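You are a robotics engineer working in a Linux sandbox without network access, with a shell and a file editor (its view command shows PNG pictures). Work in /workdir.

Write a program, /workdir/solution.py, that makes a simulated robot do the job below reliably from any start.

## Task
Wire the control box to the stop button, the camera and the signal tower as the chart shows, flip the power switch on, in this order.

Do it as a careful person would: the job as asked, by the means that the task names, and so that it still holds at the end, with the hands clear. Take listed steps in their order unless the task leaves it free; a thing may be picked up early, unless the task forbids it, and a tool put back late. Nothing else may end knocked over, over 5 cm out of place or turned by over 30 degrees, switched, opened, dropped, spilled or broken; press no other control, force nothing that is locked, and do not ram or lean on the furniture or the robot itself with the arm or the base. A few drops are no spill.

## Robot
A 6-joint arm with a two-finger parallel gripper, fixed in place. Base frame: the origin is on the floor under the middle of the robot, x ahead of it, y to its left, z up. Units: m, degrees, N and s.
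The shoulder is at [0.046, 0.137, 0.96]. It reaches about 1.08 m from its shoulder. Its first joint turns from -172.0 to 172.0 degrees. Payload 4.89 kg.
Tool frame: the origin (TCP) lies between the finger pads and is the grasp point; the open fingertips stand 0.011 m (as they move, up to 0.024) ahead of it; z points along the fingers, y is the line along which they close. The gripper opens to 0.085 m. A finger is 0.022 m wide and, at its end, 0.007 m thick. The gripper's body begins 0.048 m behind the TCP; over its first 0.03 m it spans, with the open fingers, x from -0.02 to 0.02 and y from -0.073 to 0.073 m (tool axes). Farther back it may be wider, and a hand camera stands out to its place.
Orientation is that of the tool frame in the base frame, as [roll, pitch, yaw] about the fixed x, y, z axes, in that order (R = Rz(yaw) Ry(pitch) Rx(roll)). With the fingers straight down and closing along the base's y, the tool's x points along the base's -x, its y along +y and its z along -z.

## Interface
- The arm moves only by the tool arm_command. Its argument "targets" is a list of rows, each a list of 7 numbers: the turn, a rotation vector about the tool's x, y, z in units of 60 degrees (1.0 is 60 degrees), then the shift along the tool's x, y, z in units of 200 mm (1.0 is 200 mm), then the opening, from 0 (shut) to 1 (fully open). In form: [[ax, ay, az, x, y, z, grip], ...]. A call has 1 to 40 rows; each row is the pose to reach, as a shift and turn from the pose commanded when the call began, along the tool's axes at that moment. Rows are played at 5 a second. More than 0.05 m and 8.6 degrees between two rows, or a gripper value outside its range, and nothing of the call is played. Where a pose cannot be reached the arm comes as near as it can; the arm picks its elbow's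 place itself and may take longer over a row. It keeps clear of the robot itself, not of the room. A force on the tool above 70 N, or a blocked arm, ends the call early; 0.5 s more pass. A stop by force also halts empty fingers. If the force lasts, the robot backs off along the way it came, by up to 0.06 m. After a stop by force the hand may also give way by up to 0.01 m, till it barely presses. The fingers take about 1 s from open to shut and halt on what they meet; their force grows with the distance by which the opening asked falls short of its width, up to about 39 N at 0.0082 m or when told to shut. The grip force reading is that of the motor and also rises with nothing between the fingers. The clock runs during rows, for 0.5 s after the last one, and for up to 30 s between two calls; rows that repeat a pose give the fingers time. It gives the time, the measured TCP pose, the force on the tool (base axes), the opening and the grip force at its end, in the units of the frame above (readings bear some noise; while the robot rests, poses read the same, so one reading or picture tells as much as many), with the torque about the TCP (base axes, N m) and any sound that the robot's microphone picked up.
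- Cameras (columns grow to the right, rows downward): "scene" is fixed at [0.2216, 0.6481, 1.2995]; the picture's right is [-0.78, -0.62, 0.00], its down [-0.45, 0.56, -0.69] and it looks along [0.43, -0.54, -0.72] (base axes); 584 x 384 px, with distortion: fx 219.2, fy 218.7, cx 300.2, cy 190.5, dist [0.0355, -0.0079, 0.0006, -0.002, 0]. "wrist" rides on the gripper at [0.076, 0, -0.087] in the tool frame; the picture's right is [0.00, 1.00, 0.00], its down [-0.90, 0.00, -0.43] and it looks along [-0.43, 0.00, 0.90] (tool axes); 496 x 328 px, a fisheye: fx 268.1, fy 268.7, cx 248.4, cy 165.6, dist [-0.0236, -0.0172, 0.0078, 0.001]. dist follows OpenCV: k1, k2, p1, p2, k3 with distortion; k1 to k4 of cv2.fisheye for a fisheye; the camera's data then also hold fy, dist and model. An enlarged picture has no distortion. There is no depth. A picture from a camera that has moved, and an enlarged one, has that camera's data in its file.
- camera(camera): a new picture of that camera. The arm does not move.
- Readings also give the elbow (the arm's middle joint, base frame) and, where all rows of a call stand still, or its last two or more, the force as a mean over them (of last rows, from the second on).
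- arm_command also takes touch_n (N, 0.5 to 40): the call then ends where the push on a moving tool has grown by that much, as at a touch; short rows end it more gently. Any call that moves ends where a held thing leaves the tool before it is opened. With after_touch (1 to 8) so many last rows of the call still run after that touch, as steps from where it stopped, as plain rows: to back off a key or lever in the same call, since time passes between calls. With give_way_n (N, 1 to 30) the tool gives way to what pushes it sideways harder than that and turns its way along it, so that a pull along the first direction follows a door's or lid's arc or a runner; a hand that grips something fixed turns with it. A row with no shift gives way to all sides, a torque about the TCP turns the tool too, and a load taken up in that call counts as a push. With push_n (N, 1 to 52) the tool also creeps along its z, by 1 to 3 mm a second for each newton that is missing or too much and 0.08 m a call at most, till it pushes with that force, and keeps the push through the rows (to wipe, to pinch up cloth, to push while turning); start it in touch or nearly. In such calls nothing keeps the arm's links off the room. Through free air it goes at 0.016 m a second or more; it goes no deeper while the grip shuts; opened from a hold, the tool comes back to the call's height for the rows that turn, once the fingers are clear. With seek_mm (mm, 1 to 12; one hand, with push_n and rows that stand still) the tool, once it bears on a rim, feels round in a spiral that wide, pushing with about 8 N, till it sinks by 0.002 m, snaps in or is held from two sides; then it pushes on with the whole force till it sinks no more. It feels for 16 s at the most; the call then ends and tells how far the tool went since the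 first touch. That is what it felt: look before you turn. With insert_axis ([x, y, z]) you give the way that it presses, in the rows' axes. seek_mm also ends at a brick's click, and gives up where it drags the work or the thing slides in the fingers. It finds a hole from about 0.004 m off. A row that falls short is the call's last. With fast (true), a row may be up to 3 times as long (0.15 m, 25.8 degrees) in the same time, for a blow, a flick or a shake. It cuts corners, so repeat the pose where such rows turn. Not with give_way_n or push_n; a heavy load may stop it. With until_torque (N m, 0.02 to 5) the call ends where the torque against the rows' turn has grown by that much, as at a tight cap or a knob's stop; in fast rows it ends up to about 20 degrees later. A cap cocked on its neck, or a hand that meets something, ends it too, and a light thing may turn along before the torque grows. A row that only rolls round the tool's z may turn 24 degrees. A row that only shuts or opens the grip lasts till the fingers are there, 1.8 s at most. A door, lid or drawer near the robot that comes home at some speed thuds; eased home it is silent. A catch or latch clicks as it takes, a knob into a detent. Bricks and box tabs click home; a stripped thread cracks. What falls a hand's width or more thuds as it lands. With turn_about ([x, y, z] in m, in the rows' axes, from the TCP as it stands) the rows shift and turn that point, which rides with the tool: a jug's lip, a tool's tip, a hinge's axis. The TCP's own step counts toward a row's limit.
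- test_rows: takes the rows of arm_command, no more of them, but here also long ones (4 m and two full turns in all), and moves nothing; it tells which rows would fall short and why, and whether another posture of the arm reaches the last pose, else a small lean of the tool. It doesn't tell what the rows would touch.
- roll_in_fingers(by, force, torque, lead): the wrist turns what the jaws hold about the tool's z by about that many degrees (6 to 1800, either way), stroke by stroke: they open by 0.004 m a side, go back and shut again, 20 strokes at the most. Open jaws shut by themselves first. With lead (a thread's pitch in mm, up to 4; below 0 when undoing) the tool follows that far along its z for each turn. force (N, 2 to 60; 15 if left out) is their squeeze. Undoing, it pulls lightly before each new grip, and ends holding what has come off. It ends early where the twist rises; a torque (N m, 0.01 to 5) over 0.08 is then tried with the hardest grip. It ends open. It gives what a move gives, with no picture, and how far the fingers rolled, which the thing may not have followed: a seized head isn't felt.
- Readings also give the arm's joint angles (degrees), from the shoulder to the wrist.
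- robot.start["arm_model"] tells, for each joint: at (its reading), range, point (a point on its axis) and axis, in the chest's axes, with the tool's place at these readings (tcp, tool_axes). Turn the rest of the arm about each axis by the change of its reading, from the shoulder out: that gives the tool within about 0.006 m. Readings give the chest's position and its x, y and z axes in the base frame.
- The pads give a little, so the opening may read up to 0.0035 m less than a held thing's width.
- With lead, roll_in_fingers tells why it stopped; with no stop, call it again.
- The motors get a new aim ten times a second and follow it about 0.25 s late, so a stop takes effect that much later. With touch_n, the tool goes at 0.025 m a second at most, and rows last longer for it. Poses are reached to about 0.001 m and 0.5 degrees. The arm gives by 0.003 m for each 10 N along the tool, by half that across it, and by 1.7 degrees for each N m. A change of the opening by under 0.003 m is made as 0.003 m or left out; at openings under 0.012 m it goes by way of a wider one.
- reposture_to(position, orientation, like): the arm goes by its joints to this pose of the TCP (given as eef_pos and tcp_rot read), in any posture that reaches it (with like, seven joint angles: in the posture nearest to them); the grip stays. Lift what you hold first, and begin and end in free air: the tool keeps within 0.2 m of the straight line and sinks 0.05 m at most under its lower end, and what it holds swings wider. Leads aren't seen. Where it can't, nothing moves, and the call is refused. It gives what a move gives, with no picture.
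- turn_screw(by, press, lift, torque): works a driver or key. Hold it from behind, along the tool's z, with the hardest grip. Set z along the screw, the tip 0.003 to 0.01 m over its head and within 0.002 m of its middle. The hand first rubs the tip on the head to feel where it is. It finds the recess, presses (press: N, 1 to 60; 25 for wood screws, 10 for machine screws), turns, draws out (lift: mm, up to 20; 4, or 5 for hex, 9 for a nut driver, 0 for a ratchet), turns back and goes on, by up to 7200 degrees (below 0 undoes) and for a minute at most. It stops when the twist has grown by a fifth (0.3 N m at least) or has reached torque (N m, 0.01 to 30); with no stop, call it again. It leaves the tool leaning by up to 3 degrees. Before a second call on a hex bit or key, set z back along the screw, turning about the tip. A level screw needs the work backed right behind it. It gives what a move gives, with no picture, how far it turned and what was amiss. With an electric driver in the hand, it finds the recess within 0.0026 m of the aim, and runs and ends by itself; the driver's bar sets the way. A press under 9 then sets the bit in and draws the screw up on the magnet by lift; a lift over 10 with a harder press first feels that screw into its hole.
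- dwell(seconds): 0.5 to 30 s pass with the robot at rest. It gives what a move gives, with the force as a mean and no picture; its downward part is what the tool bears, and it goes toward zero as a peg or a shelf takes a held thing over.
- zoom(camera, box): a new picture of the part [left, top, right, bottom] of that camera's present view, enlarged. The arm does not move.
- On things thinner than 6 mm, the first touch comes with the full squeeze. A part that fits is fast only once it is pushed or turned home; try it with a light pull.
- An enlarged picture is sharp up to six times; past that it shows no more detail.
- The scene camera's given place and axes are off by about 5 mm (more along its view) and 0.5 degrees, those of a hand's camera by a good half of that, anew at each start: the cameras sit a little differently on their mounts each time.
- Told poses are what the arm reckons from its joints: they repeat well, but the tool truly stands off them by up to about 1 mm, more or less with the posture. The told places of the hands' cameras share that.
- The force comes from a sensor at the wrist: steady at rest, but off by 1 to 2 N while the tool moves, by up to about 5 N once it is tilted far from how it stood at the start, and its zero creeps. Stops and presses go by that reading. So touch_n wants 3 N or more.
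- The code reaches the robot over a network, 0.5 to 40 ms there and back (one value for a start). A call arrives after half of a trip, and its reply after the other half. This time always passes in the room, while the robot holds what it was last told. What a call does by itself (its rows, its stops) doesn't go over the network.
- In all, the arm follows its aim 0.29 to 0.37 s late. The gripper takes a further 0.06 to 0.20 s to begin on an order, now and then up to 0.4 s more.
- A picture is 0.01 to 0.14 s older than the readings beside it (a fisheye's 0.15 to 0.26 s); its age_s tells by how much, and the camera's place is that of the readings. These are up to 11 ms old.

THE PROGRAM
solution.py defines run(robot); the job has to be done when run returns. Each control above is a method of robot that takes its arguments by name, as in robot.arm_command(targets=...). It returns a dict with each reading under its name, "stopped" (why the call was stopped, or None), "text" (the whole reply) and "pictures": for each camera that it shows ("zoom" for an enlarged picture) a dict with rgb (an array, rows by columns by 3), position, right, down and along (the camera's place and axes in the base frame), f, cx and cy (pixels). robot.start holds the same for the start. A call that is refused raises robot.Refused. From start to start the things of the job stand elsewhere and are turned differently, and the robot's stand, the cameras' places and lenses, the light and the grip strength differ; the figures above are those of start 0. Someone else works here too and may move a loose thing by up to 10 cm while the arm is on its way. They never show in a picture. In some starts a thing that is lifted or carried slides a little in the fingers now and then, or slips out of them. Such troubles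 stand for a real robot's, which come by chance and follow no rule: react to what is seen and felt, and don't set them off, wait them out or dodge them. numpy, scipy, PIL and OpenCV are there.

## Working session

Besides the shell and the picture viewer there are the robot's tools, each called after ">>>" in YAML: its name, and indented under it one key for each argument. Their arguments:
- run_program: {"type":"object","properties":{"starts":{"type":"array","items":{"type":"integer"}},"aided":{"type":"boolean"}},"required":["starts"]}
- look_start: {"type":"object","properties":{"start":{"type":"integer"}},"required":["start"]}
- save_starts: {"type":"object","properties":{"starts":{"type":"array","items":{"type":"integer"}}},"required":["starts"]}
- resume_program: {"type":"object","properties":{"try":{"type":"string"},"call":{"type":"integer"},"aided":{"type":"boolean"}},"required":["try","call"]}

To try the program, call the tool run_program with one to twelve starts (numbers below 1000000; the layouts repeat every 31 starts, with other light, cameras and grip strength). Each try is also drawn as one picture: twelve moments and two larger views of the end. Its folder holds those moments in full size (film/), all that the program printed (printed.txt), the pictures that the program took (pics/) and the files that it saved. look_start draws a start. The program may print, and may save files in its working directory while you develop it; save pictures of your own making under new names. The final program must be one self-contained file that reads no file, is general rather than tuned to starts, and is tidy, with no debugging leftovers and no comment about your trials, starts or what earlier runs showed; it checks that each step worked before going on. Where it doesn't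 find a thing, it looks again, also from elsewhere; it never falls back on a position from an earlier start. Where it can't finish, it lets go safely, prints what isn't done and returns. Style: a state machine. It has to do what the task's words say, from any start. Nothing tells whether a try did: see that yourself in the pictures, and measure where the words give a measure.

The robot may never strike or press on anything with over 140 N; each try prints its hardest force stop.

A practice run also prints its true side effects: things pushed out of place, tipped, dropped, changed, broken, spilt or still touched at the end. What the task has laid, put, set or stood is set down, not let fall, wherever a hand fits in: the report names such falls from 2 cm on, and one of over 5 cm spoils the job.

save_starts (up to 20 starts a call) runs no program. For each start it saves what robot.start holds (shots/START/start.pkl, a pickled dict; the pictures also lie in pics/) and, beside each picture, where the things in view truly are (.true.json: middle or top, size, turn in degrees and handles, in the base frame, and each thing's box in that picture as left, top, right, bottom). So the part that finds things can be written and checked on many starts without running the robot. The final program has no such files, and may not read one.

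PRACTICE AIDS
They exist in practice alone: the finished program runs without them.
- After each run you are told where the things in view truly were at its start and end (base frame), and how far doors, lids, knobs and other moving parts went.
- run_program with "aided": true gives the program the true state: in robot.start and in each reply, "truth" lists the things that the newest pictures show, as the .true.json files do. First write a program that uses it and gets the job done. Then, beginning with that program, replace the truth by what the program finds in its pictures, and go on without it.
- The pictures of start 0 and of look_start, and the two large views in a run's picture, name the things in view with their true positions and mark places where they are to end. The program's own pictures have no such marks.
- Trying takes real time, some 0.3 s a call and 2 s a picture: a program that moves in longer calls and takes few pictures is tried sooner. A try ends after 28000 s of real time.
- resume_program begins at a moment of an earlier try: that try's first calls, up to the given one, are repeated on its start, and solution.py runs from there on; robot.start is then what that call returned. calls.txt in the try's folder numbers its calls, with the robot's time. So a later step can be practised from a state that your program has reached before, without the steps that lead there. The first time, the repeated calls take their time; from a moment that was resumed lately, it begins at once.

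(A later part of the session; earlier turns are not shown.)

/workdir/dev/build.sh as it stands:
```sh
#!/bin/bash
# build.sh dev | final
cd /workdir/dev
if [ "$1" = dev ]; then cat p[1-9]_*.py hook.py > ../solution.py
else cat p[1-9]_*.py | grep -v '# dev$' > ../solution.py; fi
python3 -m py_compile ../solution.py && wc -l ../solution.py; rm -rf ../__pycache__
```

```bash
cd /workdir && cat dev/p5_plans.py dev/hook.py
```

```text
# --------------------------------------------------------------------------------- planning

HOVER = 0.06
CARRY_HEIGHT = 0.052
OVER_CORDS = 0.0052
LOOP_DEPTH = 0.19
WORK_AREA = np.array([[-0.335, -0.262], [0.415, -0.075]])
# Where the left and right plugs of a lead may wait, clear of the loops of the leads before it.
PARKING = {"blue": ((-0.070, -0.130), (0.335, -0.160)), "yellow": ((-0.075, -0.245), (0.385, -0.240))}

Grasp = namedtuple("Grasp", "pose opening firm")
Tug = namedtuple("Tug", "colour grasp goal")


def pinching(point, heading, tilt, above=0.0):
    """The pose that has a point between the pads, and the fingertips on the table or above it."""
    sine, cosine = np.sin(np.radians(abs(tilt))), np.cos(np.radians(tilt))
    height = above + FINGER_REACH * cosine + FINGER_HALF_WIDTH * sine
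    return Pose.putting(-Z * (height - point[2]) / cosine, point, heading, tilt)


def within(area, points):
    points = np.asarray(points)[..., :2]
    return np.all((points >= area[0]) & (points <= area[1]), axis=-1)


def dragged(chain, goals):
    """Where a limp chain of points ends up when its first point is led straight to each goal."""
    links = np.linalg.norm(np.diff(chain, axis=0), axis=1)
    chains = np.repeat(chain[:, None], len(goals), axis=1)
    for share in np.linspace(0.0, 1.0, 16)[1:]:
        chains[0] = chain[0] + (goals - chain[0]) * share
        for k, link in enumerate(links):
            chains[k + 1] = chains[k] + link * unit(chains[k + 1] - chains[k] + 1e-9)
    return chains.transpose(1, 0, 2)


def any_near(points, place, heading, along, across):
    """Whether one of the points lies in a rectangle round a place, given by its half sides."""
    return bool(np.any(np.all(abs((points - place) @ turn(heading))[:, :2] < (along, across), axis=1)))


class Planner:
    """Finds grasps and places that suit the arm and the table as the last overview showed it."""

    def __init__(self, arm, table):
        self.arm, self.table = arm, table
        stubs = [[plug.box + [[0.0, -0.03, -0.004], [0.0, 0.0, 0.0]]] for plug in table.seated.values()]
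        self.fixed = np.vstack([DEVICES, TABS, *stubs])
        self.covered = {colour: table.covered_by(colour) for colour in LEADS}
        self.others = {colour: np.vstack([points for other, points in self.covered.items() if other != colour])
                       for colour in LEADS}

    def suits(self, grasp):
        """Whether the hand can come down to the grasp from above."""
        poses = [grasp.pose.shifted(Z * rise) for rise in (0.0, HOVER / 2, HOVER)]
        return all(self.arm.reaches(pose) and clearance(pose, grasp.opening, self.fixed) > 0.004
                   for pose in poses)

    def firm_grasp(self, plug):
        """A deep grasp from behind, fit for pushing the plug home."""
        for tilt, slack in product((20.0, 25.0, 15.0, 30.0), (0.015, 0.008)):
            grasp = Grasp(pinching(plug.position, plug.heading, tilt), plug.kind.width + slack, True)
            crowded = any_near(self.others[plug.colour], plug.position, plug.heading, 0.014,
                               grasp.opening / 2 + 0.008)
            if not crowded and self.suits(grasp):
                return grasp
        return None

    def light_grasp(self, plug):
        """A grasp that stays above any cords beside the plug, fit for moving it elsewhere."""
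        bodies = np.vstack([other.footprint for colour in LEADS for other in self.table.plugs[colour]
                            if np.linalg.norm(other.position - plug.position) > 0.014] + [np.empty((0, 3))])
        top = plug.place(np.linspace([-0.009, 0.0, 0.006], [0.012, 0.0, 0.006], 8))
        if any(self.table.tint_at(colour, top).max() > 0.4 for colour in set(LEADS) - {plug.colour}):
            return None
        for slack, tilt in product((0.015, 0.008), (5.0, 15.0, 25.0)):
            grasp = Grasp(pinching(plug.position, plug.heading, tilt, OVER_CORDS), plug.kind.width + slack, False)
            crowded = any_near(bodies, plug.position, plug.heading, 0.016, grasp.opening / 2 + 0.011)
            if not crowded and self.suits(grasp):
                return grasp
        return None

    def cord_grasp(self, colour, point, heading):
        opening = 0.016
        if any_near(self.others[colour], point, heading, 0.022, opening / 2 + 0.009):
            return None
        grasps = (Grasp(pinching(point, heading + half_turn, tilt), opening, False)
                  for tilt in (0.0, 8.0, -8.0) for half_turn in (0.0, 180.0))
        return next(filter(self.suits, grasps), None)

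    def openness(self, plug):
        """How much room there is around a plug, up to what is plenty."""
        gaps = np.linalg.norm((self.others[plug.colour] - plug.position)[:, :2], axis=1)
        edge = min(*(plug.position[:2] - WORK_AREA[0]), *(WORK_AREA[1] - plug.position[:2]))
        return min(0.04, gaps.min(initial=1.0), 0.02 + edge)

    def tethered(self, colour, places, cord_length):
        """Whether so much cord reaches from the lead's seated plug, if any, to each of the places."""
        gaps = [np.linalg.norm(places - plug.place(TAIL * X), axis=-1)
                for plug in self.table.seated.values() if plug.colour == colour]
        return np.max([np.zeros(np.shape(places)[:-1]), *gaps], axis=0) < cord_length - 0.04

    def spot_near(self, plug, wanted, heading):
        """A place near a wanted one to lay the plug, from which it can be taken firmly."""
        steps = np.arange(-0.12, 0.121, 0.015)
        places = plane(np.array([*wanted[:2], 0.0]), X, Y, steps, steps).reshape(-1, 3)
        places = places[within(WORK_AREA, places)
                        & self.tethered(plug.colour, places, LEADS[plug.colour].cord_length)]
        spots = [Plug.lying(plug.colour, place, heading) for place in places]
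        spots.sort(key=lambda spot: np.linalg.norm(spot.position[:2] - wanted[:2]) - 4.0 * self.openness(spot))
        return next((spot for spot in spots
                     if self.arm.reaches(pinching(spot.position, heading, 15.0).shifted(Z * HOVER), 0.0)
                     and self.firm_grasp(spot)), None)

    def in_the_way(self, colour, of):
        """Whether a loose lead lies where another's loop is to hang."""
        left, right = (SOCKET_X[socket] for socket in WIRING[of])
        loop = [[left - 0.03, -LOOP_DEPTH], [right + 0.02, 0.0]]
        return within(np.array(loop), self.covered[colour]).sum() > 12

    def tug(self, plug):
        """A pull on its cord that should leave the plug where it can be taken."""
        cord = self.table.cord_from(plug)
        shifts = np.array([level(heading) * length for heading in np.arange(0.0, 360.0, 30.0)
                           for length in (0.04, 0.07, 0.10, 0.14)])
        options = []
        for index in range(5, len(cord) - 2, 2):
            rest = LEADS[plug.colour].cord_length - index * CORD_STEP
            if rest < (0.12 if len(self.table.open_sockets(plug.colour)) == 1 else 0.03):
                break
            grasp = self.cord_grasp(plug.colour, cord[index], heading_of(cord[index - 2] - cord[index + 2]))
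            goals = cord[index] + shifts
            goals = goals[within(WORK_AREA, goals) & self.tethered(plug.colour, goals, rest)]
            if grasp is None or not len(goals):
                continue
            chain = np.vstack([cord[index:1:-4], cord[0], plug.position * [1, 1, 0] + CORD_RADIUS * Z])
            for goal, (*_, tail, place) in zip(goals, dragged(chain, goals)):
                moved = Plug.lying(plug.colour, place, heading_of(place - tail))
                tug = Tug(plug.colour, grasp, grasp.pose.shifted(goal - cord[index]))
                cost = (0.15 * np.linalg.norm(goal - cord[index]) + 0.1 * index * CORD_STEP
                        + 0.0001 * abs(wrap(moved.heading - plug.heading)) - self.openness(moved))
                if np.linalg.norm(moved.position - plug.position) > 0.02:
                    options.append((cost, moved, tug))
        options = [(moved, tug) for _, moved, tug in sorted(options, key=lambda option: option[0])[:250]
                   if self.arm.reaches(tug.goal)]
        freeing = (tug for moved, tug in options if self.firm_grasp(moved))
        return next(freeing, options[0][1] if options else None)


# ---- dev hook
import pickle as _pk, time as _tm, traceback as _tb
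_LOG = open('log.txt', 'w')
def log(*a): print(*a, file=_LOG, flush=True)
class _Spy:
    def __init__(s, robot): s._r = robot; s.n = 0; s.last = robot.start; s.pics = []; s.start = robot.start; s.truth = None; s.Refused = robot.Refused
    def __getattr__(s, name):
        f = getattr(s._r, name)
        def call(**kw):
            r = f(**kw); s.n += 1
            if 'eef_pos' in r: s.last = r
            s.truth = r.get('truth') or s.truth
            for cam, p in (r.get('pictures') or {}).items():
                s.pics.append({'n': s.n, 'cam': cam, 'pic': p, 'tcp': s.last['eef_pos'], 'rot': s.last['tcp_rot'], 'w': s.last['gripper_width'], 'truth': r.get('truth')})
            if name == 'arm_command':
                log(f"#{s.n} t={r['clock']} rows={len(kw['targets'])} p={r['eef_pos']} r={r['tcp_rot']} F={r.get('mean force', r['wrist_force'])} w={r['gripper_width']} j7={r['joint angles'][6]} el={r['joint angles'][3]} {r.get('heard', '')} {(r['stopped'] or '')[:110]} {[l[:120] for l in r['text'].splitlines() if 'reach' in l] or ''}")
            else: log(f"#{s.n} {name}")
            return r
        return call
_run = run
def run(robot):
    spy = _Spy(robot); t = _tm.time()
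    try: _run(spy)
    finally:
        log('real', round(_tm.time() - t), 'pics', len(spy.pics))
        for p in spy.pics: p['pic'] = {**p['pic'], 'rgb': cv2.imencode('.png', np.ascontiguousarray(p['pic']['rgb']))[1]}
        _pk.dump(spy.pics, open('pics.pkl', 'wb'))
_N = [0]
def dev_survey(job):
    _pk.dump((job.survey.frame.origin, job.survey.frame.yaw, job.survey.mount), open('sv.pkl', 'wb'))
    log('   survey', job.survey.frame, np.round(job.survey.mount * 1e3, 1), len(job.survey.sightings))
def dev_truth(job, plug):
    tr = job.robot.truth
    if not tr: return ''
    F = job.arm.frame
    L = [t for t in tr if t['name'] == plug.colour + ' plug']
    if not L: return ''
    t = min(L, key=lambda t: np.linalg.norm(F.from_base(t['centre']) - plug.position))
    h = t['yaw'] + 90 - F.yaw
    c = plug.place(X * (0.005 if plug.colour == 'blue' else 0.003))
    return f"TRUE-est {np.round((F.from_base(t['centre']) - c) @ turn(plug.heading) * 1e3, 1)} dh={wrap(h - plug.heading):.1f} tilt={t['tilt']} pitch={plug.pitch:.1f}"
def dev_fit(job, view, guess, fit):
    im = view.rgb[..., ::-1].copy()
    if fit.mask is not None: im[fit.mask ^ ndimage.binary_erosion(fit.mask)] = (255, 255, 255)
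    for s in fit.plug.kind.solids:
        cv2.polylines(im, [cv2.convexHull(np.int32(view.project(fit.plug.place(s)) * 16))], True, (0, 255, 0), 1, cv2.LINE_AA, 4)
    cv2.putText(im, f"#{job.robot.n} {fit.overlap:.2f}", (4, 490), 0, 0.7, (0, 255, 255), 2)
    cv2.imwrite(f"fit{job.robot.n:03d}.jpg", im)
    job.robot.pics[-1]['guess'] = (guess.colour, guess.position, guess.axes); job.robot.pics[-1]['neutral'] = job.neutral
    log('   fit', guess.colour, round(fit.overlap, 2), np.round(fit.plug.position * 1e3, 1), round(fit.plug.heading, 1), 'moved', np.round((fit.plug.position - guess.position) @ guess.axes * 1e3, 1), dev_truth(job, fit.plug))
def dev_map(job):
    M = job.table
    g = plane(Z * 0.005, X, Y, np.arange(-0.42, 0.5, 0.001), np.arange(0.05, -0.33, -0.001))
    im = np.ascontiguousarray(M.view.sample(g).astype(np.uint8)[..., ::-1])
    px = lambda p: (int((p[0] + 0.42) * 1000), int((0.05 - p[1]) * 1000))
    for L in M.plugs.values():
        for p in L: cv2.arrowedLine(im, px(p.place(X * 0.02)), px(p.place(X * 0.05)), (0, 255, 0), 1)
    cv2.putText(im, f"#{job.robot.n}", (4, 372), 0, 0.8, (0, 255, 255), 2)
    cv2.imwrite(f"map{job.robot.n:03d}.jpg", im)
    log('   map', list(M.seated), {c: [(*np.int32(p.position[:2] * 1e3).tolist(), int(p.heading)) for p in L] for c, L in M.plugs.items()})
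```

```bash
cd /workdir && cat dev/p6_job.py
```

```text
# ---------------------------------------------------------------------------------- the job

# Hand camera views of the sockets: x along the row, heading, tilt and distance.
SOCKET_VIEWS = [(-0.07, 90, 40, 0.25), (-0.20, 120, 40, 0.22), (-0.15, 55, 30, 0.23), (0.02, 120, 40, 0.22),
                (0.14, 90, 25, 0.24), (0.20, 60, 40, 0.22), (0.24, 90, 40, 0.22)]
# Hand camera places for an overview of the table, with the hand's tilt.
OVERVIEWS = [((0.02, -0.18, 0.38), -5.5), ((-0.12, -0.16, 0.33), -8.0), ((0.14, -0.22, 0.34), -3.0)]
# How far a plug may be from where it is expected: shifts along and turns about its own axes.
LYING_SPREAD = np.array([0.010, 0.010, 0.001, 5.0, 4.0, 15.0])
HELD_SPREAD = np.array([0.004, 0.0015, 0.002, 1.0, 10.0, 1.0])
SEATED_SPREAD = np.array([0.004, 0.001, 0.0003, 10.0, 1.0, 1.0])
# Where a plug is tried on its socket, one place after the other.
TRIES = np.array([(0, 0, 0), (0, 0, -1.8), (0, 0, 1.8), (1.4, 0, 0), (-1.4, 0, 0), (0, 0, -3.5), (0, 0, 3.5)]) / 1000
STAND_OFF = 0.030
HARDEST_PUSH = 54.0
MOST_PARKINGS = 3
MOST_SETBACKS = 40
MOST_OVERVIEWS = 70


class Job:
    """The state machine: each state is a method that returns the next one."""

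    def __init__(self, robot):
        self.robot = robot
        self.arm = Arm(robot)
        self.survey = self.neutral = self.table = self.planner = None
        self.seated = {}
        self.plug = self.grasp = self.socket = self.spot = self.tug = None
        self.parked = Counter()
        self.held = None
        self.powered = False
        self.setbacks = self.overviews = self.blind_looks = self.tries = 0

    def run(self):
        state = self.find_rig
        while state:
            log('STATE', state.__name__)  # dev
            try:
                state = state()
            except (Setback, self.robot.Refused) as trouble:
                print(f"{state.__name__}: {trouble}")
                log('SETBACK', state.__name__, trouble)  # dev
                self.setbacks += 1
                state = self.recover if self.setbacks <= MOST_SETBACKS else None
        self.report()

    # ------------------------------------------------------------------------------ helpers

    def picture(self):
        return self.robot.camera(camera="wrist")["pictures"]["wrist"]

    def close_up(self, points):
        """An enlarged view of the points, or None if the hand camera does not show them."""
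        picture = self.survey.pictures[0]
        position, axes = self.arm.reading()
        lens = axes @ self.lens
        now = {**picture, "position": position + lens[:, 3], "right": lens[:, 0], "down": lens[:, 1],
               "along": lens[:, 2]}
        pixels = self.survey.view(now).project(points)
        size = np.array(picture["rgb"].shape[1::-1])
        side = np.clip(np.ptp(pixels, axis=0).max(), 90, size.min())
        corner = np.clip((pixels.min(axis=0) + pixels.max(axis=0) - side) / 2, 0, size - side)
        box = [int(value) for value in (*corner, *corner + side)]
        return self.survey.view(self.robot.zoom(camera="wrist", box=box)["pictures"]["zoom"])

    def sight_plug(self, guess, spread, also=()):
        around = guess.place(corners([[TAIL - 0.012, -0.02, -0.01], [0.035, 0.02, 0.01]]))
        view = self.close_up(np.vstack([around, *also]))
        fit = fit_plug(view, lead_tints(view.rgb, self.neutral), guess, spread)
        dev_fit(self, view, guess, fit)  # dev
        return fit, view

    def obstacles(self):
        return np.vstack([DEVICES, *([plug.box] for plug in self.seated.values())])

    def travel(self, goal, opening):
        """Takes the empty hand to a pose, over everything that stands on the table."""
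        wide = max(opening, self.arm.opening)
        for height in (0.09, 0.12, 0.15, 0.19, 0.24):
            above = [self.arm.pose.raised_to(height), goal.raised_to(height)]
            way = self.arm.way(above, 0.02)[len(self.arm.way(above[:1], 0.02)) - 1:]
            if all(clearance(pose, wide, self.obstacles()) > 0.012 for pose in way):
                break
        if above[0].position[2] > self.arm.pose.position[2] + 0.001:
            self.arm.move(above[0], step=0.025)
        self.arm.go(above[1], goal, opening=opening)

    def touch_down(self, pose, beyond=0.004):
        """Lowers the hand to a pose until it feels something. Gives how far short of it that was."""
        if not self.arm.move(pose.shifted(Z * 0.012), step=0.01, touch=6.0):
            self.arm.move(pose.shifted(-Z * beyond), step=0.002, touch=4.0)
        return self.arm.measured.position[2] - pose.position[2]

    def holding(self, plug, lean=0.0):
        """The hand's pose that puts the held plug at another's place, along its heading and level."""
        tilt = np.clip(-self.held.pitch, 11.0, 32.0)
        return Pose.putting(self.held.tip, plug.tip, plug.heading - self.held.heading, tilt, lean)

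    def at_socket(self, depth):
        """The hand's pose that has the held plug's tip so deep in its socket."""
        socket = self.survey.sockets[self.socket]
        seated = Plug.seated(self.held.colour, socket)
        leans = (0.0, 10.0, -10.0, 20.0, -20.0) if seated.kind.round_pin else (0.0,)
        poses = [self.holding(seated, lean) for lean in leans]
        pose = next((pose for pose in poses if self.arm.reaches(pose, 0.04)),
                    max(poses, key=lambda pose: self.arm.posture(pose)[2]))
        return pose.shifted(Y * (depth - seated.kind.pin))

    def held_plug(self):
        return self.held.carried(HAND, self.arm.measured)

    def check_hold(self):
        if not 0.011 < self.arm.width < 0.022:
            raise Setback(f"the {self.held.colour} plug is not in the fingers")

    # ------------------------------------------------------------------------ finding things

    def find_rig(self):
        """Finds the row of devices roughly: in the scene camera, else by a look around."""
        self.arm.frame = BASE
        scene = self.robot.camera(camera="scene") if self.setbacks else self.robot.start
        rig = find_rig(scene["pictures"]["scene"])
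        for bearing, tilt in [(b, t) for t in (15.0, 30.0) for b in (50.0, 20.0, 80.0, -10.0, -40.0)]:
            if rig is not None:
                break
            self.arm.go(Pose(level(bearing) * 0.5 + Z * 1.15, bearing, tilt))
            rig = find_rig(self.picture())
        if rig is None:
            raise Setback("the devices are nowhere to be seen")
        self.arm.frame = rig
        return self.survey_sockets

    def survey_sockets(self):
        """Measures the sockets and the hand camera's mount."""
        for x in (0.0, -0.06, 0.06):
            pose = Pose.looking([x, 0.0, 0.06], 0.42, 90.0, 10.0)
            if self.arm.reaches(pose):
                self.arm.go(pose.raised_to(self.arm.pose.position[2]), pose)
                rig = find_rig(self.picture())
                if rig is not None:
                    break
        else:
            raise Setback("the hand camera does not show the devices")
        survey = Survey(rig)
        for x, heading, tilt, distance in SOCKET_VIEWS:
            self.arm.frame = survey.frame
            pose = Pose.looking([x, 0.0, SOCKET_Z], distance, heading, tilt)
            if self.arm.reaches(pose):
                self.arm.go(pose)
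                survey.add(self.picture())
        if survey.seldom_seen():
            raise Setback(f"no clear sight of the sockets {survey.seldom_seen()}")
        position, axes = self.arm.reading()
        last = survey.pictures[-1]
        self.lens = axes.T @ np.column_stack([last["right"], last["down"], last["along"],
                                              last["position"] - position])
        self.survey, self.arm.frame = survey, survey.frame
        dev_survey(self)  # dev
        return self.look_over

    def look_over(self):
        """Takes an overview of the table."""
        self.overviews += 1
        if self.overviews > MOST_OVERVIEWS:
            return self.withdraw
        place, tilt = OVERVIEWS[self.blind_looks % len(OVERVIEWS)]
        self.travel(Pose.putting(CAMERA_PLACE, place, 90.0, tilt), FULL_OPENING)
        self.map_table(self.picture())
        return self.feel_table if self.survey.table_height is None else self.choose

    def map_table(self, picture):
        view = self.survey.view(picture)
        bare = MAP_POINTS[within(WORK_AREA, MAP_POINTS) & view.shows(MAP_POINTS)]
        self.neutral = np.median(view.rgb[tuple(np.int32(view.project(bare)).T[::-1])], axis=0)
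        self.table = TableMap(view, self.neutral, self.seated)
        self.seated = dict(self.table.seated)
        self.planner = Planner(self.arm, self.table)
        dev_map(self)  # dev

    def feel_table(self):
        """Touches a bare spot of the table, which pins down the heights of the survey."""
        spots = plane(0.0, X, Y, np.arange(-0.15, 0.15, 0.02), np.arange(-0.26, -0.07, 0.02)).reshape(-1, 3)
        covered = np.vstack(list(self.planner.covered.values()))
        spot = max(spots, key=lambda spot: np.linalg.norm(covered - spot, axis=1).min(initial=1.0))
        pose = pinching(spot, 90.0, 0.0)
        self.travel(pose.shifted(Z * HOVER), 0.015)
        height = self.touch_down(pose, 0.008)
        if abs(height) > 0.0065:
            raise Setback("the table is not where it was seen")
        self.arm.move(pose.shifted(Z * HOVER))
        self.survey.table_height = self.survey.frame.origin[2] + height
        self.survey.fit()
        self.arm.frame = self.survey.frame
        dev_survey(self)  # dev
        self.map_table(self.table.view.picture)
        return self.choose

    # ------------------------------------------------------------------------------ deciding

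    def choose(self):
        """Picks the next plug to move: out of the way of the lead in turn, or into its socket."""
        waiting = [colour for colour in WIRING if self.table.open_sockets(colour)]
        if not waiting:
            return self.check_wiring
        colour, self.socket, self.spot = waiting[0], None, None
        if self.choose_parking(colour):
            return self.plan_grasp
        sockets, plugs = self.table.open_sockets(colour), self.table.plugs[colour]
        if len(plugs) < len(sockets):
            self.blind_looks += 1
            if not plugs or self.blind_looks % len(OVERVIEWS):
                raise Setback(f"a {colour} plug is not in sight")
        self.blind_looks = 0
        self.plug, self.socket = max(zip(plugs, sockets), key=lambda pair: (
            self.planner.firm_grasp(pair[0]) is not None, self.planner.light_grasp(pair[0]) is not None))
        return self.plan_grasp

    def choose_parking(self, in_turn):
        """Chooses a plug, and a spot for it, of a lead that lies where an earlier one's loop belongs."""
        order = list(WIRING)
        for colour in reversed(PARKING):
            earlier = order[:min(order.index(in_turn) + 1, order.index(colour))]
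            if len(self.table.plugs[colour]) < 2 or not any(self.planner.in_the_way(colour, of) for of in earlier):
                continue
            for end, heading in ((1, 0.0), (0, 180.0)):
                plug, wanted = self.table.plugs[colour][end], np.array(PARKING[colour][end])
                if self.parked[colour, end] < MOST_PARKINGS:
                    spot = self.planner.spot_near(plug, wanted, heading)
                    if spot and np.linalg.norm(spot.position - plug.position) > 0.035:
                        self.parked[colour, end] += 1
                        self.plug, self.spot = plug, spot
                        return True
        return False

    def choose_grasp(self):
        self.grasp = self.planner.firm_grasp(self.plug) or self.planner.light_grasp(self.plug)
        return self.grasp

    def plan_grasp(self):
        """Plans to take the chosen plug; where the hand cannot get at it, to tug it free first."""
        if self.choose_grasp():
            return self.hover_over_plug
        self.tug = self.planner.tug(self.plug)
        if self.tug is None:
            self.blind_looks += 1
            raise Setback(f"there is no room to take the {self.plug.colour} lead")
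        return self.pull_cord

    # ------------------------------------------------------------------------ moving a lead

    def hover_over_plug(self):
        """Goes over the chosen plug and measures it from close by."""
        for _ in range(3):
            self.travel(self.grasp.pose.shifted(Z * HOVER), self.grasp.opening)
            fit, _ = self.sight_plug(self.plug, LYING_SPREAD)
            if fit.overlap < 0.7:
                raise Setback(f"the {self.plug.colour} plug is not where it was seen")
            moved = np.linalg.norm(fit.plug.position - self.plug.position)
            self.plug = fit.plug
            if not self.choose_grasp():
                return self.plan_grasp
            if moved < 0.014:
                return self.take_plug
        raise Setback(f"the {self.plug.colour} plug does not lie still")

    def grip(self, grasp):
        """Comes down to a grasp by feel and shuts the fingers."""
        self.arm.move(grasp.pose.shifted(Z * 0.03), opening=grasp.opening, step=0.02)
        short = self.touch_down(grasp.pose, 0.0 if grasp.pose.lowest > 0.002 else 0.003)
        log('   short', round(short * 1e3, 1))  # dev
        if short > 0.002:
            raise Setback("the fingers came down on something")
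        self.arm.move(self.arm.measured.shifted(Z * 0.0006))
        self.arm.set_opening(0.0)

    def take_plug(self):
        self.grip(self.grasp)
        plug = self.plug.carried(self.arm.measured, HAND)
        self.held = Plug(plug.colour, plug.position * [1, 0, 1], turn(0.0, plug.pitch))
        self.check_hold()
        if self.socket and self.grasp.firm and plug.kind.width - 0.001 < self.arm.width < 0.0167:
            return self.carry_to_socket
        if self.spot is None:
            front = self.survey.sockets[self.socket] - Y * 0.11
            onward = unit(front - self.plug.position) * 0.04
            self.spot = self.planner.spot_near(self.plug, self.plug.position + onward, self.plug.heading)
        if self.spot is None:
            raise Setback(f"there is no room to lay the {plug.colour} plug down")
        return self.lay_plug

    def draw(self, *waypoints):
        """Moves what is held, but does not pull hard on it."""
        if self.arm.move(*waypoints, step=0.02, touch=9.0):
            raise Setback("the lead has caught on something")

    def carry(self, goal):
        """Lifts the held plug a little and takes it, clear of the devices, to above a pose."""
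        lifted, goal = (pose.shifted(Z * (CARRY_HEIGHT - pose.place(self.held.position)[2]))
                        for pose in (self.arm.pose, goal))
        nearest = max(-0.035, lifted.place(self.held.tip)[1] + 0.002)
        for back in (0.0, 0.02, 0.04, 0.07, 0.10):
            route = [lifted, lifted.shifted(-Y * back), goal]
            if all(clearance(pose, self.arm.width, self.obstacles()) > 0.004
                   and pose.place(self.held.tip)[1] < nearest for pose in self.arm.way(route, 0.01)[5:]):
                break
        self.draw(*route)
        self.check_hold()

    def carry_to_socket(self):
        self.carry(self.at_socket(-0.07))
        self.arm.go(self.at_socket(-STAND_OFF), step=0.01)
        self.tries = 0
        return self.aim

    def lay_plug(self):
        poses = (Pose.putting(self.held.position, self.spot.position, self.spot.heading, tilt)
                 for tilt in (self.arm.pose.tilt, 15.0))
        pose = next((pose for pose in poses if self.arm.reaches(pose.shifted(Z * 0.045), 0.0)), None)
        if pose is None:
            raise Setback("the spot for the plug is out of reach")
        self.carry(pose)
        self.set_down()
        return self.look_over

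    def set_down(self):
        self.touch_down(self.arm.pose.shifted(-Z * (self.held_plug().position[2] - 0.007)), 0.001)
        self.held = None
        self.arm.set_opening(self.arm.width + 0.012)

    def pull_cord(self):
        """Pinches a cord and draws it to another place."""
        colour, grasp, goal = self.tug
        log('   tug', colour, np.round(grasp.pose.position, 3), np.round(goal.position, 3))  # dev
        self.travel(grasp.pose.shifted(Z * HOVER), grasp.opening)
        self.grip(grasp)
        if not 0.0008 < self.arm.width < 0.0055:
            raise Setback(f"the fingers did not get the {colour} cord alone")
        lift = Z * 0.022
        self.draw(grasp.pose.shifted(lift), goal.shifted(lift), goal.shifted(Z * 0.004))
        self.arm.set_opening(grasp.opening)
        return self.look_over

    # ---------------------------------------------------------------------------- plugging in

    def aim(self):
        """Measures the held plug and its socket in one picture."""
        self.check_hold()
        socket = self.survey.sockets[self.socket]
        around = socket + corners([[-0.014, 0.0, -0.013], [0.014, 0.0, 0.013]])
        fit, view = self.sight_plug(self.held_plug(), HELD_SPREAD, [around])
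        if fit.overlap < 0.7:
            raise Setback(f"the {self.held.colour} plug has shifted too far in the fingers")
        self.held = fit.plug.carried(self.arm.measured, HAND)
        seen = sight_socket(view, self.socket, socket, 0.003)
        self.socket_shift = np.zeros(3) if seen is None else seen - socket
        log('   held', np.round(self.held.position * 1e3, 1), round(self.held.pitch, 1), round(self.held.heading, 1), 'socket', seen is not None and np.round(self.socket_shift * 1e3, 1))  # dev
        if not 7.0 < -self.held.pitch < 36.0 or self.held.position[0] < -0.005:
            raise Setback(f"the {self.held.colour} plug has shifted too far in the fingers")
        return self.push_home

    def push_home(self):
        """Pushes the plug in step by step until it snaps home; backs off if it meets the rim."""
        shift = self.socket_shift + TRIES[self.tries]
        travel, pin = -0.004, self.held.kind.pin
        wanted = self.at_socket(travel).shifted(shift)
        self.arm.move(wanted.shifted(-Y * 0.004), step=0.008)
        self.arm.move(wanted, step=0.002, rest=2)
        miss = (wanted.place(self.held.tip) - self.held_plug().tip) * [1, 0, 1]
        log('   miss', np.round(miss * 1e3, 1))  # dev
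        shift = shift + 0.6 * miss
        idle, self.arm.sounds = self.arm.force, []
        depth = push = 0.0
        while push < HARDEST_PUSH and travel < pin + 0.028 and (push < 15.0 or depth > 0.0022):
            travel += 0.004 if push < 5.0 or depth > 0.004 else 0.0025
            self.arm.move(self.at_socket(travel).shifted(shift), step=0.002, rest=2)
            load, depth = self.arm.force - idle, self.held_plug().tip[1]
            push = -load[1]
            log('   push', round(travel * 1e3, 1), round(depth * 1e3, 1), np.round(load, 1), self.arm.sounds[-1], dev_truth(self, self.held_plug()))  # dev
            if any("snap" in sound for sound in self.arm.sounds):
                return self.let_go_of_plug
            shift = shift + np.clip(load * [1, 0, 1] / 9000.0, -0.0006, 0.0006)
        self.arm.go(self.at_socket(-0.004).shifted(shift), self.at_socket(-STAND_OFF), step=0.006)
        self.tries += 1
        if self.tries == len(TRIES):
            raise Setback(f"the {self.held.colour} plug does not go into {self.socket}")
        return self.aim

    def let_go_of_plug(self):
        """Takes the push off the plug, opens, backs away and looks whether the plug stays home."""
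        for _ in range(3):
            if -self.arm.force[1] < 4.0:
                break
            self.arm.move(self.arm.pose.shifted(Y * (self.arm.force[1] + 2.0) / 3000.0), step=0.003, rest=2)
        colour, self.held = self.held.colour, None
        self.arm.set_opening(0.030)
        self.arm.go(self.arm.pose.shifted(self.arm.pose.axes[:, 2] * 0.03), self.arm.pose.shifted(Z * 0.06 - Y * 0.02), step=0.015)
        self.seated[self.socket] = Plug.seated(colour, self.survey.sockets[self.socket])
        if not self.is_home(self.socket):
            raise Setback(f"the {colour} plug does not stay in {self.socket}")
        return self.look_over

    def is_home(self, socket):
        fit, _ = self.sight_plug(self.seated[socket], SEATED_SPREAD)
        return fit.overlap > 0.7 and (self.seated[socket].position - fit.plug.position)[1] < 0.003

    # ------------------------------------------------------------------------------ finishing

    def check_wiring(self):
        return self.switch_on

    def switch_on(self):
        """Presses the rocker's ON end with the shut fingers until it clicks."""
        top = Pose(ROCKER + X * 0.008 + Z * (FINGER_REACH + 0.004), 90.0)
        self.travel(top.shifted(Z * 0.04), 0.0)
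        self.arm.sounds = []
        first = self.touch_down(top)
        idle = self.arm.force
        while not any("click" in sound for sound in self.arm.sounds):
            if (self.arm.force - idle)[2] > 45.0 or self.arm.pose.position[2] < top.position[2] - 0.025:
                raise Setback("the power switch does not click")
            self.arm.move(self.arm.pose.shifted(-Z * 0.002), rest=2)
        self.arm.go(top.shifted(Z * 0.013), step=0.01)
        log('   rocker', first, self.touch_down(top, 0.008))  # dev
        self.powered = True
        return self.withdraw

    def recover(self):
        """Sets down what the fingers hold, and starts again from a look at the table."""
        if self.survey is None:
            return self.find_rig
        if self.held is not None and self.arm.width > 0.008:
            pose = self.arm.pose
            back = pose.shifted(Y * min(0.0, -0.085 - self.held_plug().position[1]))
            self.arm.move(back, step=0.01, touch=12.0)
            self.set_down()
        self.held = None
        self.arm.set_opening(max(self.arm.opening, self.arm.width + 0.010))
        return self.look_over

    def withdraw(self):
        place, tilt = OVERVIEWS[0]
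        self.travel(Pose.putting(CAMERA_PLACE, place, 90.0, tilt), FULL_OPENING)
        self.picture()  # dev
        return None

    def report(self):
        missing = [f"the {colour} lead is not in {socket}" for colour, sockets in WIRING.items()
                   for socket in sockets if socket not in self.seated]
        missing += [] if self.powered else ["the power is not on"]
        print("Not done: " + "; ".join(missing) if missing else "All three leads are wired and the power is on.")


def run(robot):
    Job(robot).run()
```

```bash
cd /workdir && dev/build.sh dev && nproc
```

```text
1487 ../solution.py
2
```

>>> run_program:
  starts: [19,25,13,1]
  aided: true

```text
start 19: the program ran to its end; ended at 454 s after 238 calls; force stops 0; side effects: none; picture: runs/014_start19/film.png
truly, at the start (base frame, m): red lead middle [0.416, 0.502, 0.745]; red plug middle [0.244, 0.459, 0.747], turned 95.0 degrees; red plug middle [0.568, 0.589, 0.748], turned -55.0 degrees; blue lead middle [0.455, 0.526, 0.743]; blue plug middle [0.254, 0.526, 0.746], turned 97.0 degrees; blue plug middle [0.657, 0.512, 0.746], turned -90.0 degrees; yellow lead middle [0.502, 0.559, 0.743]; yellow plug middle [0.271, 0.579, 0.747], turned 84.0 degrees; yellow plug middle [0.733, 0.532, 0.747], turned -96.0 degrees
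truly, at the end (base frame, m): red lead middle [0.302, 0.539, 0.761]; red plug middle [0.23, 0.63, 0.78], turned 1.0 degrees; red plug middle [0.355, 0.63, 0.78], turned 0.0 degrees; blue lead middle [0.554, 0.53, 0.759]; blue plug middle [0.455, 0.631, 0.78], turned 0.0 degrees; blue plug middle [0.635, 0.631, 0.78], turned 0.0 degrees; yellow lead middle [0.639, 0.522, 0.758]; yellow plug middle [0.505, 0.629, 0.78], turned 0.0 degrees; yellow plug middle [0.76, 0.63, 0.78], turned 0.0 degrees; power switch middle [0.495, 0.682, 0.816], turned to 10.0 degrees (shut -10.0, open 10.0); wiring chart middle [0.398, 0.875, 0.873], turned 11.0 degrees
truly, parts that move: power switch turns from -10 (shut) to 10 (open) degrees: -10 at the start, -10 to 10 on the way, 10 at the end
take_plug: the fingers came down on something
All three leads are wired and the power is on.

start 25: the program ran to its end; ended at 444 s after 246 calls; force stops 0; side effects: none; picture: runs/014_start25/film.png
truly, at the start (base frame, m): red lead middle [0.867, -0.131, 0.743]; red plug middle [1.004, -0.018, 0.748], turned -51.0 degrees; red plug middle [0.729, -0.244, 0.748], turned 129.0 degrees; blue lead middle [0.626, -0.281, 0.743]; blue plug middle [0.716, -0.097, 0.746], turned -26.0 degrees; blue plug middle [0.536, -0.465, 0.746], turned 154.0 degrees; yellow lead middle [0.544, -0.244, 0.743]; yellow plug middle [0.676, -0.052, 0.747], turned -35.0 degrees; yellow plug middle [0.407, -0.432, 0.747], turned 145.0 degrees; power switch middle [0.804, -0.302, 0.816], turned to -10.0 degrees (shut -10.0, open 10.0)
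truly, at the end (base frame, m): red lead middle [0.848, -0.052, 0.772]; red plug middle [0.954, -0.077, 0.78], turned 46.0 degrees; red plug middle [0.865, -0.165, 0.781], turned 41.0 degrees; blue lead middle [0.654, -0.238, 0.759]; blue plug middle [0.796, -0.238, 0.78], turned -134.0 degrees; blue plug middle [0.669, -0.365, 0.78], turned -135.0 degrees; yellow lead middle [0.59, -0.29, 0.758]; yellow plug middle [0.76, -0.272, 0.78], turned -135.0 degrees; yellow plug middle [0.579, -0.453, 0.78], turned -135.0 degrees; power switch middle [0.804, -0.302, 0.816], turned to 10.0 degrees (shut -10.0, open 10.0); wiring chart middle [0.892, -0.483, 0.873], turned -140.0 degrees
truly, parts that move: power switch turns from -10 (shut) to 10 (open) degrees: -10 at the start, -10 to 10 on the way, 10 at the end
aim: the red plug has shifted too far in the fingers
All three leads are wired and the power is on.

start 13: the program ran to its end; ended at 540 s after 288 calls; force stops 0; side effects: none; picture: runs/014_start13/film.png
truly, at the start (base frame, m): red lead middle [0.521, 0.49, 0.743]; red plug middle [0.343, 0.48, 0.748], turned 93.0 degrees; red plug middle [0.698, 0.499, 0.748], turned -87.0 degrees; blue lead middle [0.507, 0.407, 0.743]; blue plug middle [0.303, 0.399, 0.746], turned 92.0 degrees; blue plug middle [0.711, 0.412, 0.751], turned -86.0 degrees; yellow lead middle [0.702, 0.406, 0.743]; yellow plug middle [0.471, 0.377, 0.747], turned 96.0 degrees; yellow plug middle [0.934, 0.426, 0.747], turned -84.0 degrees; power switch middle [0.545, 0.632, 0.816], turned to -10.0 degrees (shut -10.0, open 10.0)
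truly, at the end (base frame, m): red lead middle [0.352, 0.488, 0.763]; red plug middle [0.28, 0.579, 0.78], turned 0.0 degrees; red plug middle [0.405, 0.58, 0.78], turned -1.0 degrees; blue lead middle [0.603, 0.479, 0.761]; blue plug middle [0.505, 0.581, 0.78], turned 0.0 degrees; blue plug middle [0.685, 0.581, 0.78], turned -1.0 degrees; yellow lead middle [0.691, 0.473, 0.758]; yellow plug middle [0.555, 0.579, 0.781], turned 1.0 degrees; yellow plug middle [0.81, 0.579, 0.78], turned -1.0 degrees; power switch middle [0.545, 0.632, 0.816], turned to 10.0 degrees (shut -10.0, open 10.0); wiring chart middle [0.452, 0.857, 0.873], turned 2.0 degrees
truly, parts that move: power switch turns from -10 (shut) to 10 (open) degrees: -10 at the start, -10 to 10 on the way, 10 at the end
lay_plug: stopped in row 8: the held thing left the tool; the commanded pose is now the measured one
All three leads are wired and the power is on.

start 1: the program ran to its end; ended at 420 s after 238 calls; force stops 0; side effects: none; picture: runs/014_start1/film.png
truly, at the start (base frame, m): red lead middle [0.361, 0.57, 0.743]; red plug middle [0.184, 0.57, 0.748], turned 90.0 degrees; red plug middle [0.539, 0.568, 0.748], turned -90.0 degrees; blue lead middle [0.429, 0.508, 0.743]; blue plug middle [0.23, 0.462, 0.746], turned 103.0 degrees; blue plug middle [0.629, 0.553, 0.746], turned -77.0 degrees; yellow lead middle [0.552, 0.443, 0.743]; yellow plug middle [0.319, 0.428, 0.747], turned 93.0 degrees; yellow plug middle [0.784, 0.451, 0.747], turned -87.0 degrees; power switch middle [0.445, 0.683, 0.816], turned to -10.0 degrees (shut -10.0, open 10.0)
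truly, at the end (base frame, m): red lead middle [0.253, 0.537, 0.763]; red plug middle [0.18, 0.629, 0.78], turned 1.0 degrees; red plug middle [0.305, 0.63, 0.78], turned 0.0 degrees; blue lead middle [0.504, 0.53, 0.759]; blue plug middle [0.405, 0.631, 0.78], turned -1.0 degrees; blue plug middle [0.585, 0.63, 0.78], turned 0.0 degrees; yellow lead middle [0.588, 0.523, 0.758]; yellow plug middle [0.455, 0.629, 0.78], turned 0.0 degrees; yellow plug middle [0.71, 0.63, 0.78], turned 0.0 degrees; power switch middle [0.445, 0.683, 0.816], turned to 10.0 degrees (shut -10.0, open 10.0); wiring chart middle [0.35, 0.893, 0.873], turned -10.0 degrees
truly, parts that move: power switch turns from -10 (shut) to 10 (open) degrees: -10 at the start, -10 to 10 on the way, 10 at the end
aim: the blue plug has shifted too far in the fingers
All three leads are wired and the power is on.
```

```bash
cd /workdir && grep -H real runs/014_*/log.txt; grep -v '^#' runs/014_start25/log.txt | cut -c1-200 | head -150
```

```text
runs/014_start1/log.txt:real 641 pics 42
runs/014_start13/log.txt:real 847 pics 48
runs/014_start19/log.txt:real 732 pics 44
runs/014_start25/log.txt:real 672 pics 44
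STATE find_rig
STATE survey_sockets
   survey Frame(origin=array([ 0.77656172, -0.27660088,  0.74199705]), yaw=np.float64(-135.14499101811887)) [-0.5  1.7  7.   0.4 -0.9  3.1] 29
STATE look_over
   plug? red [ 0.008 -0.056] 350.0 1.34 [12, 1]
   plug? red [-0.346 -0.02 ] 170.0 1.33 [12, 1]
   plug? blue [ 0.304 -0.036] 20.0 1.28 [12, 1]
   plug? blue [-0.074 -0.168] 200.0 1.18 [12, 1]
   plug? yellow [ 0.38 -0.15] 10.0 1.31 [12, 1]
   plug? yellow [-0.082 -0.228] 190.0 1.28 [12, 1]
   map [] {'red': [(-346, -19, 170), (8, -55, -10)], 'blue': [(-73, -167, -160), (304, -35, 19)], 'yellow': [(-81, -227, -170), (380, -149, 9)]}
STATE feel_table
   survey Frame(origin=array([ 0.77667694, -0.27641632,  0.74002627]), yaw=np.float64(-135.16374190220404)) [-0.2 -0.   7.9  0.4 -1.1  3.3] 29
   plug? red [-0.348 -0.02 ] 170.0 1.31 [12, 1]
   plug? red [ 0.008 -0.056] 350.0 1.29 [12, 1]
   plug? blue [ 0.306 -0.036] 20.0 1.28 [12, 1]
   plug? blue [-0.072 -0.168] 200.0 1.17 [12, 1]
   plug? yellow [ 0.38 -0.15] 10.0 1.31 [12, 1]
   plug? yellow [-0.082 -0.23 ] 190.0 1.31 [12, 1]
   map [] {'red': [(-348, -19, 170), (8, -55, -10)], 'blue': [(-71, -167, -160), (306, -35, 19)], 'yellow': [(-81, -229, -170), (380, -149, 9)]}
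STATE choose
STATE plan_grasp
STATE pull_cord
   tug red [-0.209 -0.023  0.026] [-0.139 -0.144  0.026]
   short -0.1
STATE look_over
   plug? red [-0.27  -0.104] 160.0 1.32 [12, 1]
   plug? red [ 0.076 -0.08 ] 20.0 1.31 [12, 1]
   plug? blue [ 0.306 -0.036] 20.0 1.28 [12, 1]
   plug? blue [-0.074 -0.168] 200.0 1.18 [12, 1]
   plug? yellow [ 0.38 -0.15] 10.0 1.32 [12, 1]
   plug? yellow [-0.082 -0.23 ] 190.0 1.29 [12, 1]
   map [] {'red': [(-269, -103, 160), (76, -79, 19)], 'blue': [(-73, -167, -160), (306, -35, 19)], 'yellow': [(-81, -229, -170), (380, -149, 9)]}
STATE choose
STATE plan_grasp
STATE hover_over_plug
   fit red 0.97 [-264.7 -105.2    8. ] 162.7 moved [-5.3 -0.7  0.6] TRUE-est [ 0.4  0.7 -0.1] dh=-179.5 tilt=90 pitch=0.8
STATE take_plug
   short -0.6
STATE carry_to_socket
STATE aim
   fit red 0.87 [-265.8  -55.8   39.5] 90.8 moved [ 1.4  0.6 -0.1] TRUE-est [-1.  -0.3 -1.4] dh=179.3 tilt=89 pitch=18.1
   held [  1.1   0.6 -20.1] -1.2 0.9 socket [-0.1  0.   0.3]
SETBACK aim the red plug has shifted too far in the fingers
STATE recover
STATE look_over
   plug? red [ 0.006 -0.108] 40.0 1.32 [12, 1]
   plug? red [-0.268 -0.082] 110.0 1.31 [12, 1]
   plug? blue [ 0.306 -0.036] 20.0 1.26 [12, 1]
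   plug? blue [-0.076 -0.17 ] 200.0 1.21 [12, 1]
   plug? yellow [-0.082 -0.23 ] 190.0 1.31 [12, 1]
   plug? yellow [ 0.38 -0.15] 10.0 1.3 [12, 1]
   map [] {'red': [(-267, -81, 109), (6, -107, 40)], 'blue': [(-75, -169, -160), (306, -35, 19)], 'yellow': [(-81, -229, -170), (380, -149, 9)]}
STATE choose
STATE plan_grasp
STATE hover_over_plug
   fit red 0.99 [-266.5  -84.1    8. ] 112.8 moved [-2.5 -0.7  0.6] TRUE-est [ 0.4  1.3 -1. ] dh=179.4 tilt=90 pitch=0.5
STATE take_plug
   short -0.6
STATE carry_to_socket
STATE aim
   fit red 0.92 [-264.5  -55.9   39.8] 89.3 moved [ 1.4 -0.2 -0.6] TRUE-est [-1.7  1.7  0. ] dh=-179.1 tilt=90 pitch=3.4
   held [  1.2  -0.2 -21. ] -16.3 -0.6 socket [-0.   0.   0.6]
STATE push_home
   miss [-0.1 -0.   0.2]
   push 0.0 0.1 [ 0.  -0.   0.2]  TRUE-est [-1.9  0.9 -0.1] dh=-177.7 tilt=86 pitch=-0.1
   push 4.0 3.0 [ 1.3 -3.   2.2]  TRUE-est [-1.9  1.4 -0.4] dh=-177.7 tilt=86 pitch=-0.1
   push 8.0 5.1 [ 2.  -9.2  3.5]  TRUE-est [-1.9  0.8  0.2] dh=-177.7 tilt=86 pitch=-0.4
   push 12.0 6.0 [  3.9 -16.4   3.1]  TRUE-est [-1.4  0.6  0.1] dh=-177.6 tilt=86 pitch=-0.8
   push 16.0 9.8 [  2.  -16.8   3. ] snap TRUE-est [-1.7  1.3 -0.5] dh=-177.8 tilt=86 pitch=-0.9
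STATE let_go_of_plug
   fit red 0.98 [-265.   -17.5   40.1] 90.3 moved [ 0.9 -0.1  0.1] TRUE-est [-1.9  1.3  0.8] dh=-178.1 tilt=87 pitch=0.2
STATE look_over
   plug? red [ 0.002 -0.114] 20.0 1.3 [12, 1]
   plug? blue [ 0.306 -0.036] 20.0 1.27 [12, 1]
   plug? blue [-0.074 -0.168] 200.0 1.19 [12, 1]
   plug? yellow [-0.084 -0.23 ] 190.0 1.31 [12, 1]
   plug? yellow [ 0.38 -0.15] 10.0 1.3 [12, 1]
   map ['OUT'] {'red': [(2, -113, 19)], 'blue': [(-73, -167, -160), (306, -35, 19)], 'yellow': [(-83, -229, -170), (380, -149, 9)]}
STATE choose
STATE plan_grasp
STATE hover_over_plug
   fit red 0.93 [   1.9 -114.2    8.2] 14.9 moved [-0.1 -0.1  0.8] TRUE-est [-1.1 -1.  -0.2] dh=179.3 tilt=90 pitch=-0.5
STATE take_plug
   short -0.2
STATE lay_plug
STATE look_over
   plug? red [-0.036 -0.114] 30.0 1.3 [12, 1]
   plug? blue [ 0.306 -0.036] 20.0 1.27 [12, 1]
   plug? blue [-0.076 -0.17 ] 200.0 1.18 [12, 1]
   plug? yellow [-0.082 -0.23 ] 190.0 1.29 [12, 1]
   plug? yellow [ 0.38 -0.15] 10.0 1.28 [12, 1]
   map ['OUT'] {'red': [(-35, -113, 29)], 'blue': [(-75, -169, -160), (306, -35, 19)], 'yellow': [(-81, -229, -170), (380, -149, 9)]}
STATE choose
STATE plan_grasp
STATE hover_over_plug
   fit red 0.96 [ -34.4 -114.     8.1] 22.6 moved [ 1.4 -0.8  0.7] TRUE-est [-1.2 -0.  -0.1] dh=179.5 tilt=90 pitch=0.9
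STATE take_plug
   short -0.6
STATE carry_to_socket
STATE aim
   fit red 0.88 [-140.1  -57.    39.2] 89.5 moved [ 0.5  0.  -0.2] TRUE-est [-0.9  1.  -0.2] dh=179.6 tilt=90 pitch=1.3
   held [  0.3   0.  -20.8] -18.2 -0.2 socket [-0.4  0.   0.4]
STATE push_home
   miss [ 0.1  0.  -0.4]
   push 0.0 -0.7 [-0.   0.2  0.1]  TRUE-est [-0.7  1.2  0.1] dh=177.1 tilt=89 pitch=0.3
   push 4.0 2.9 [-0.5 -3.2  1.5]  TRUE-est [-0.8  0.9  0.1] dh=176.1 tilt=88 pitch=-0.2
   push 8.0 4.8 [ 0.8 -8.2  1.9]  TRUE-est [-1.3  0.7  0. ] dh=175.2 tilt=88 pitch=-0.4
   push 12.0 8.6 [  0.4 -10.4   2.6] snap TRUE-est [-0.8  1.   0.1] dh=175.2 tilt=88 pitch=-0.5
STATE let_go_of_plug
   fit red 0.95 [-140.2  -18.4   40.1] 90.1 moved [0.1 0.4 0.1] TRUE-est [-1.3  1.   0.8] dh=176.0 tilt=88 pitch=0.3
STATE look_over
   plug? blue [ 0.306 -0.036] 20.0 1.27 [12, 1]
   plug? blue [-0.076 -0.17 ] 200.0 1.18 [12, 1]
   plug? yellow [ 0.382 -0.15 ] 10.0 1.31 [12, 1]
   plug? yellow [-0.082 -0.23 ] 190.0 1.29 [12, 1]
   map ['OUT', 'STOP'] {'red': [], 'blue': [(-75, -169, -160), (306, -35, 19)], 'yellow': [(-81, -229, -170), (382, -149, 9)]}
STATE choose
STATE plan_grasp
STATE hover_over_plug
   fit yellow 0.97 [ 369.7 -151.     8. ] 10.0 moved [-12.3   1.2   0.6] TRUE-est [-0.8  0.3 -1. ] dh=0.1 tilt=90 pitch=-0.0
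STATE take_plug
   short -0.7
STATE lay_plug
STATE look_over
   plug? blue [ 0.306 -0.036] 20.0 1.27 [12, 1]
   plug? blue [-0.076 -0.17 ] 200.0 1.17 [12, 1]
   plug? yellow [-0.07  -0.226] 180.0 1.27 [12, 1]
   plug? yellow [ 0.398 -0.24 ] 350.0 1.25 [12, 1]
   map ['OUT', 'STOP'] {'red': [], 'blue': [(-75, -169, -160), (306, -35, 19)], 'yellow': [(-69, -225, 180), (398, -239, -10)]}
STATE choose
STATE plan_grasp
STATE hover_over_plug
   fit blue 0.95 [ -77.9 -168.9    6.3] -160.7 moved [ 1.5 -1.7 -0.2] TRUE-est [ 0.6 -0.8  0.1] dh=-0.1 tilt=90 pitch=-4.1
STATE take_plug
   short -0.8
STATE carry_to_socket
STATE aim
   fit blue 0.82 [-39.6 -59.9  39.5] 89.5 moved [ 1.3 -0.1 -0.1] TRUE-est [-1.1  1.1  0.1] dh=0.7 tilt=94 pitch=3.4
   held [  1.3  -0.1 -22.4] -20.6 -0.6 socket [-0.7  0.   0.6]
STATE push_home
   miss [ 0.4 -0.   0.3]
   push 0.0 0.2 [-0.3 -0.  -0.1]  TRUE-est [-1.4  0.8  0.6] dh=1.0 tilt=91 pitch=-0.1
   push 4.0 3.7 [ 0.4 -1.  -0.6]  TRUE-est [-1.4  1.4  0.2] dh=1.1 tilt=89 pitch=-0.3
   push 8.0 5.8 [ 2.1 -7.8 -0.6]  TRUE-est [-1.4  0.6 -0.1] dh=1.1 tilt=89 pitch=-0.5
   push 12.0 8.7 [  1.4 -10.7  -0.9]  TRUE-est [-1.5  0.8 -0.3] dh=1.2 tilt=89 pitch=-0.6
   push 16.0 10.4 [  2.1 -16.5   1.3]  TRUE-est [-1.8  0.7 -0.2] dh=1.1 tilt=89 pitch=-0.7
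   push 20.0 14.5 [  1.  -17.5   0.8] snap TRUE-est [-1.6  0.6 -0. ] dh=1.1 tilt=89 pitch=-0.8
STATE let_go_of_plug
   fit blue 0.98 [-40.2 -17.2  40. ] 90.5 moved [1.3 0.3 0.1] TRUE-est [-1.5  0.5 -0.1] dh=0.6 tilt=89 pitch=0.8
```

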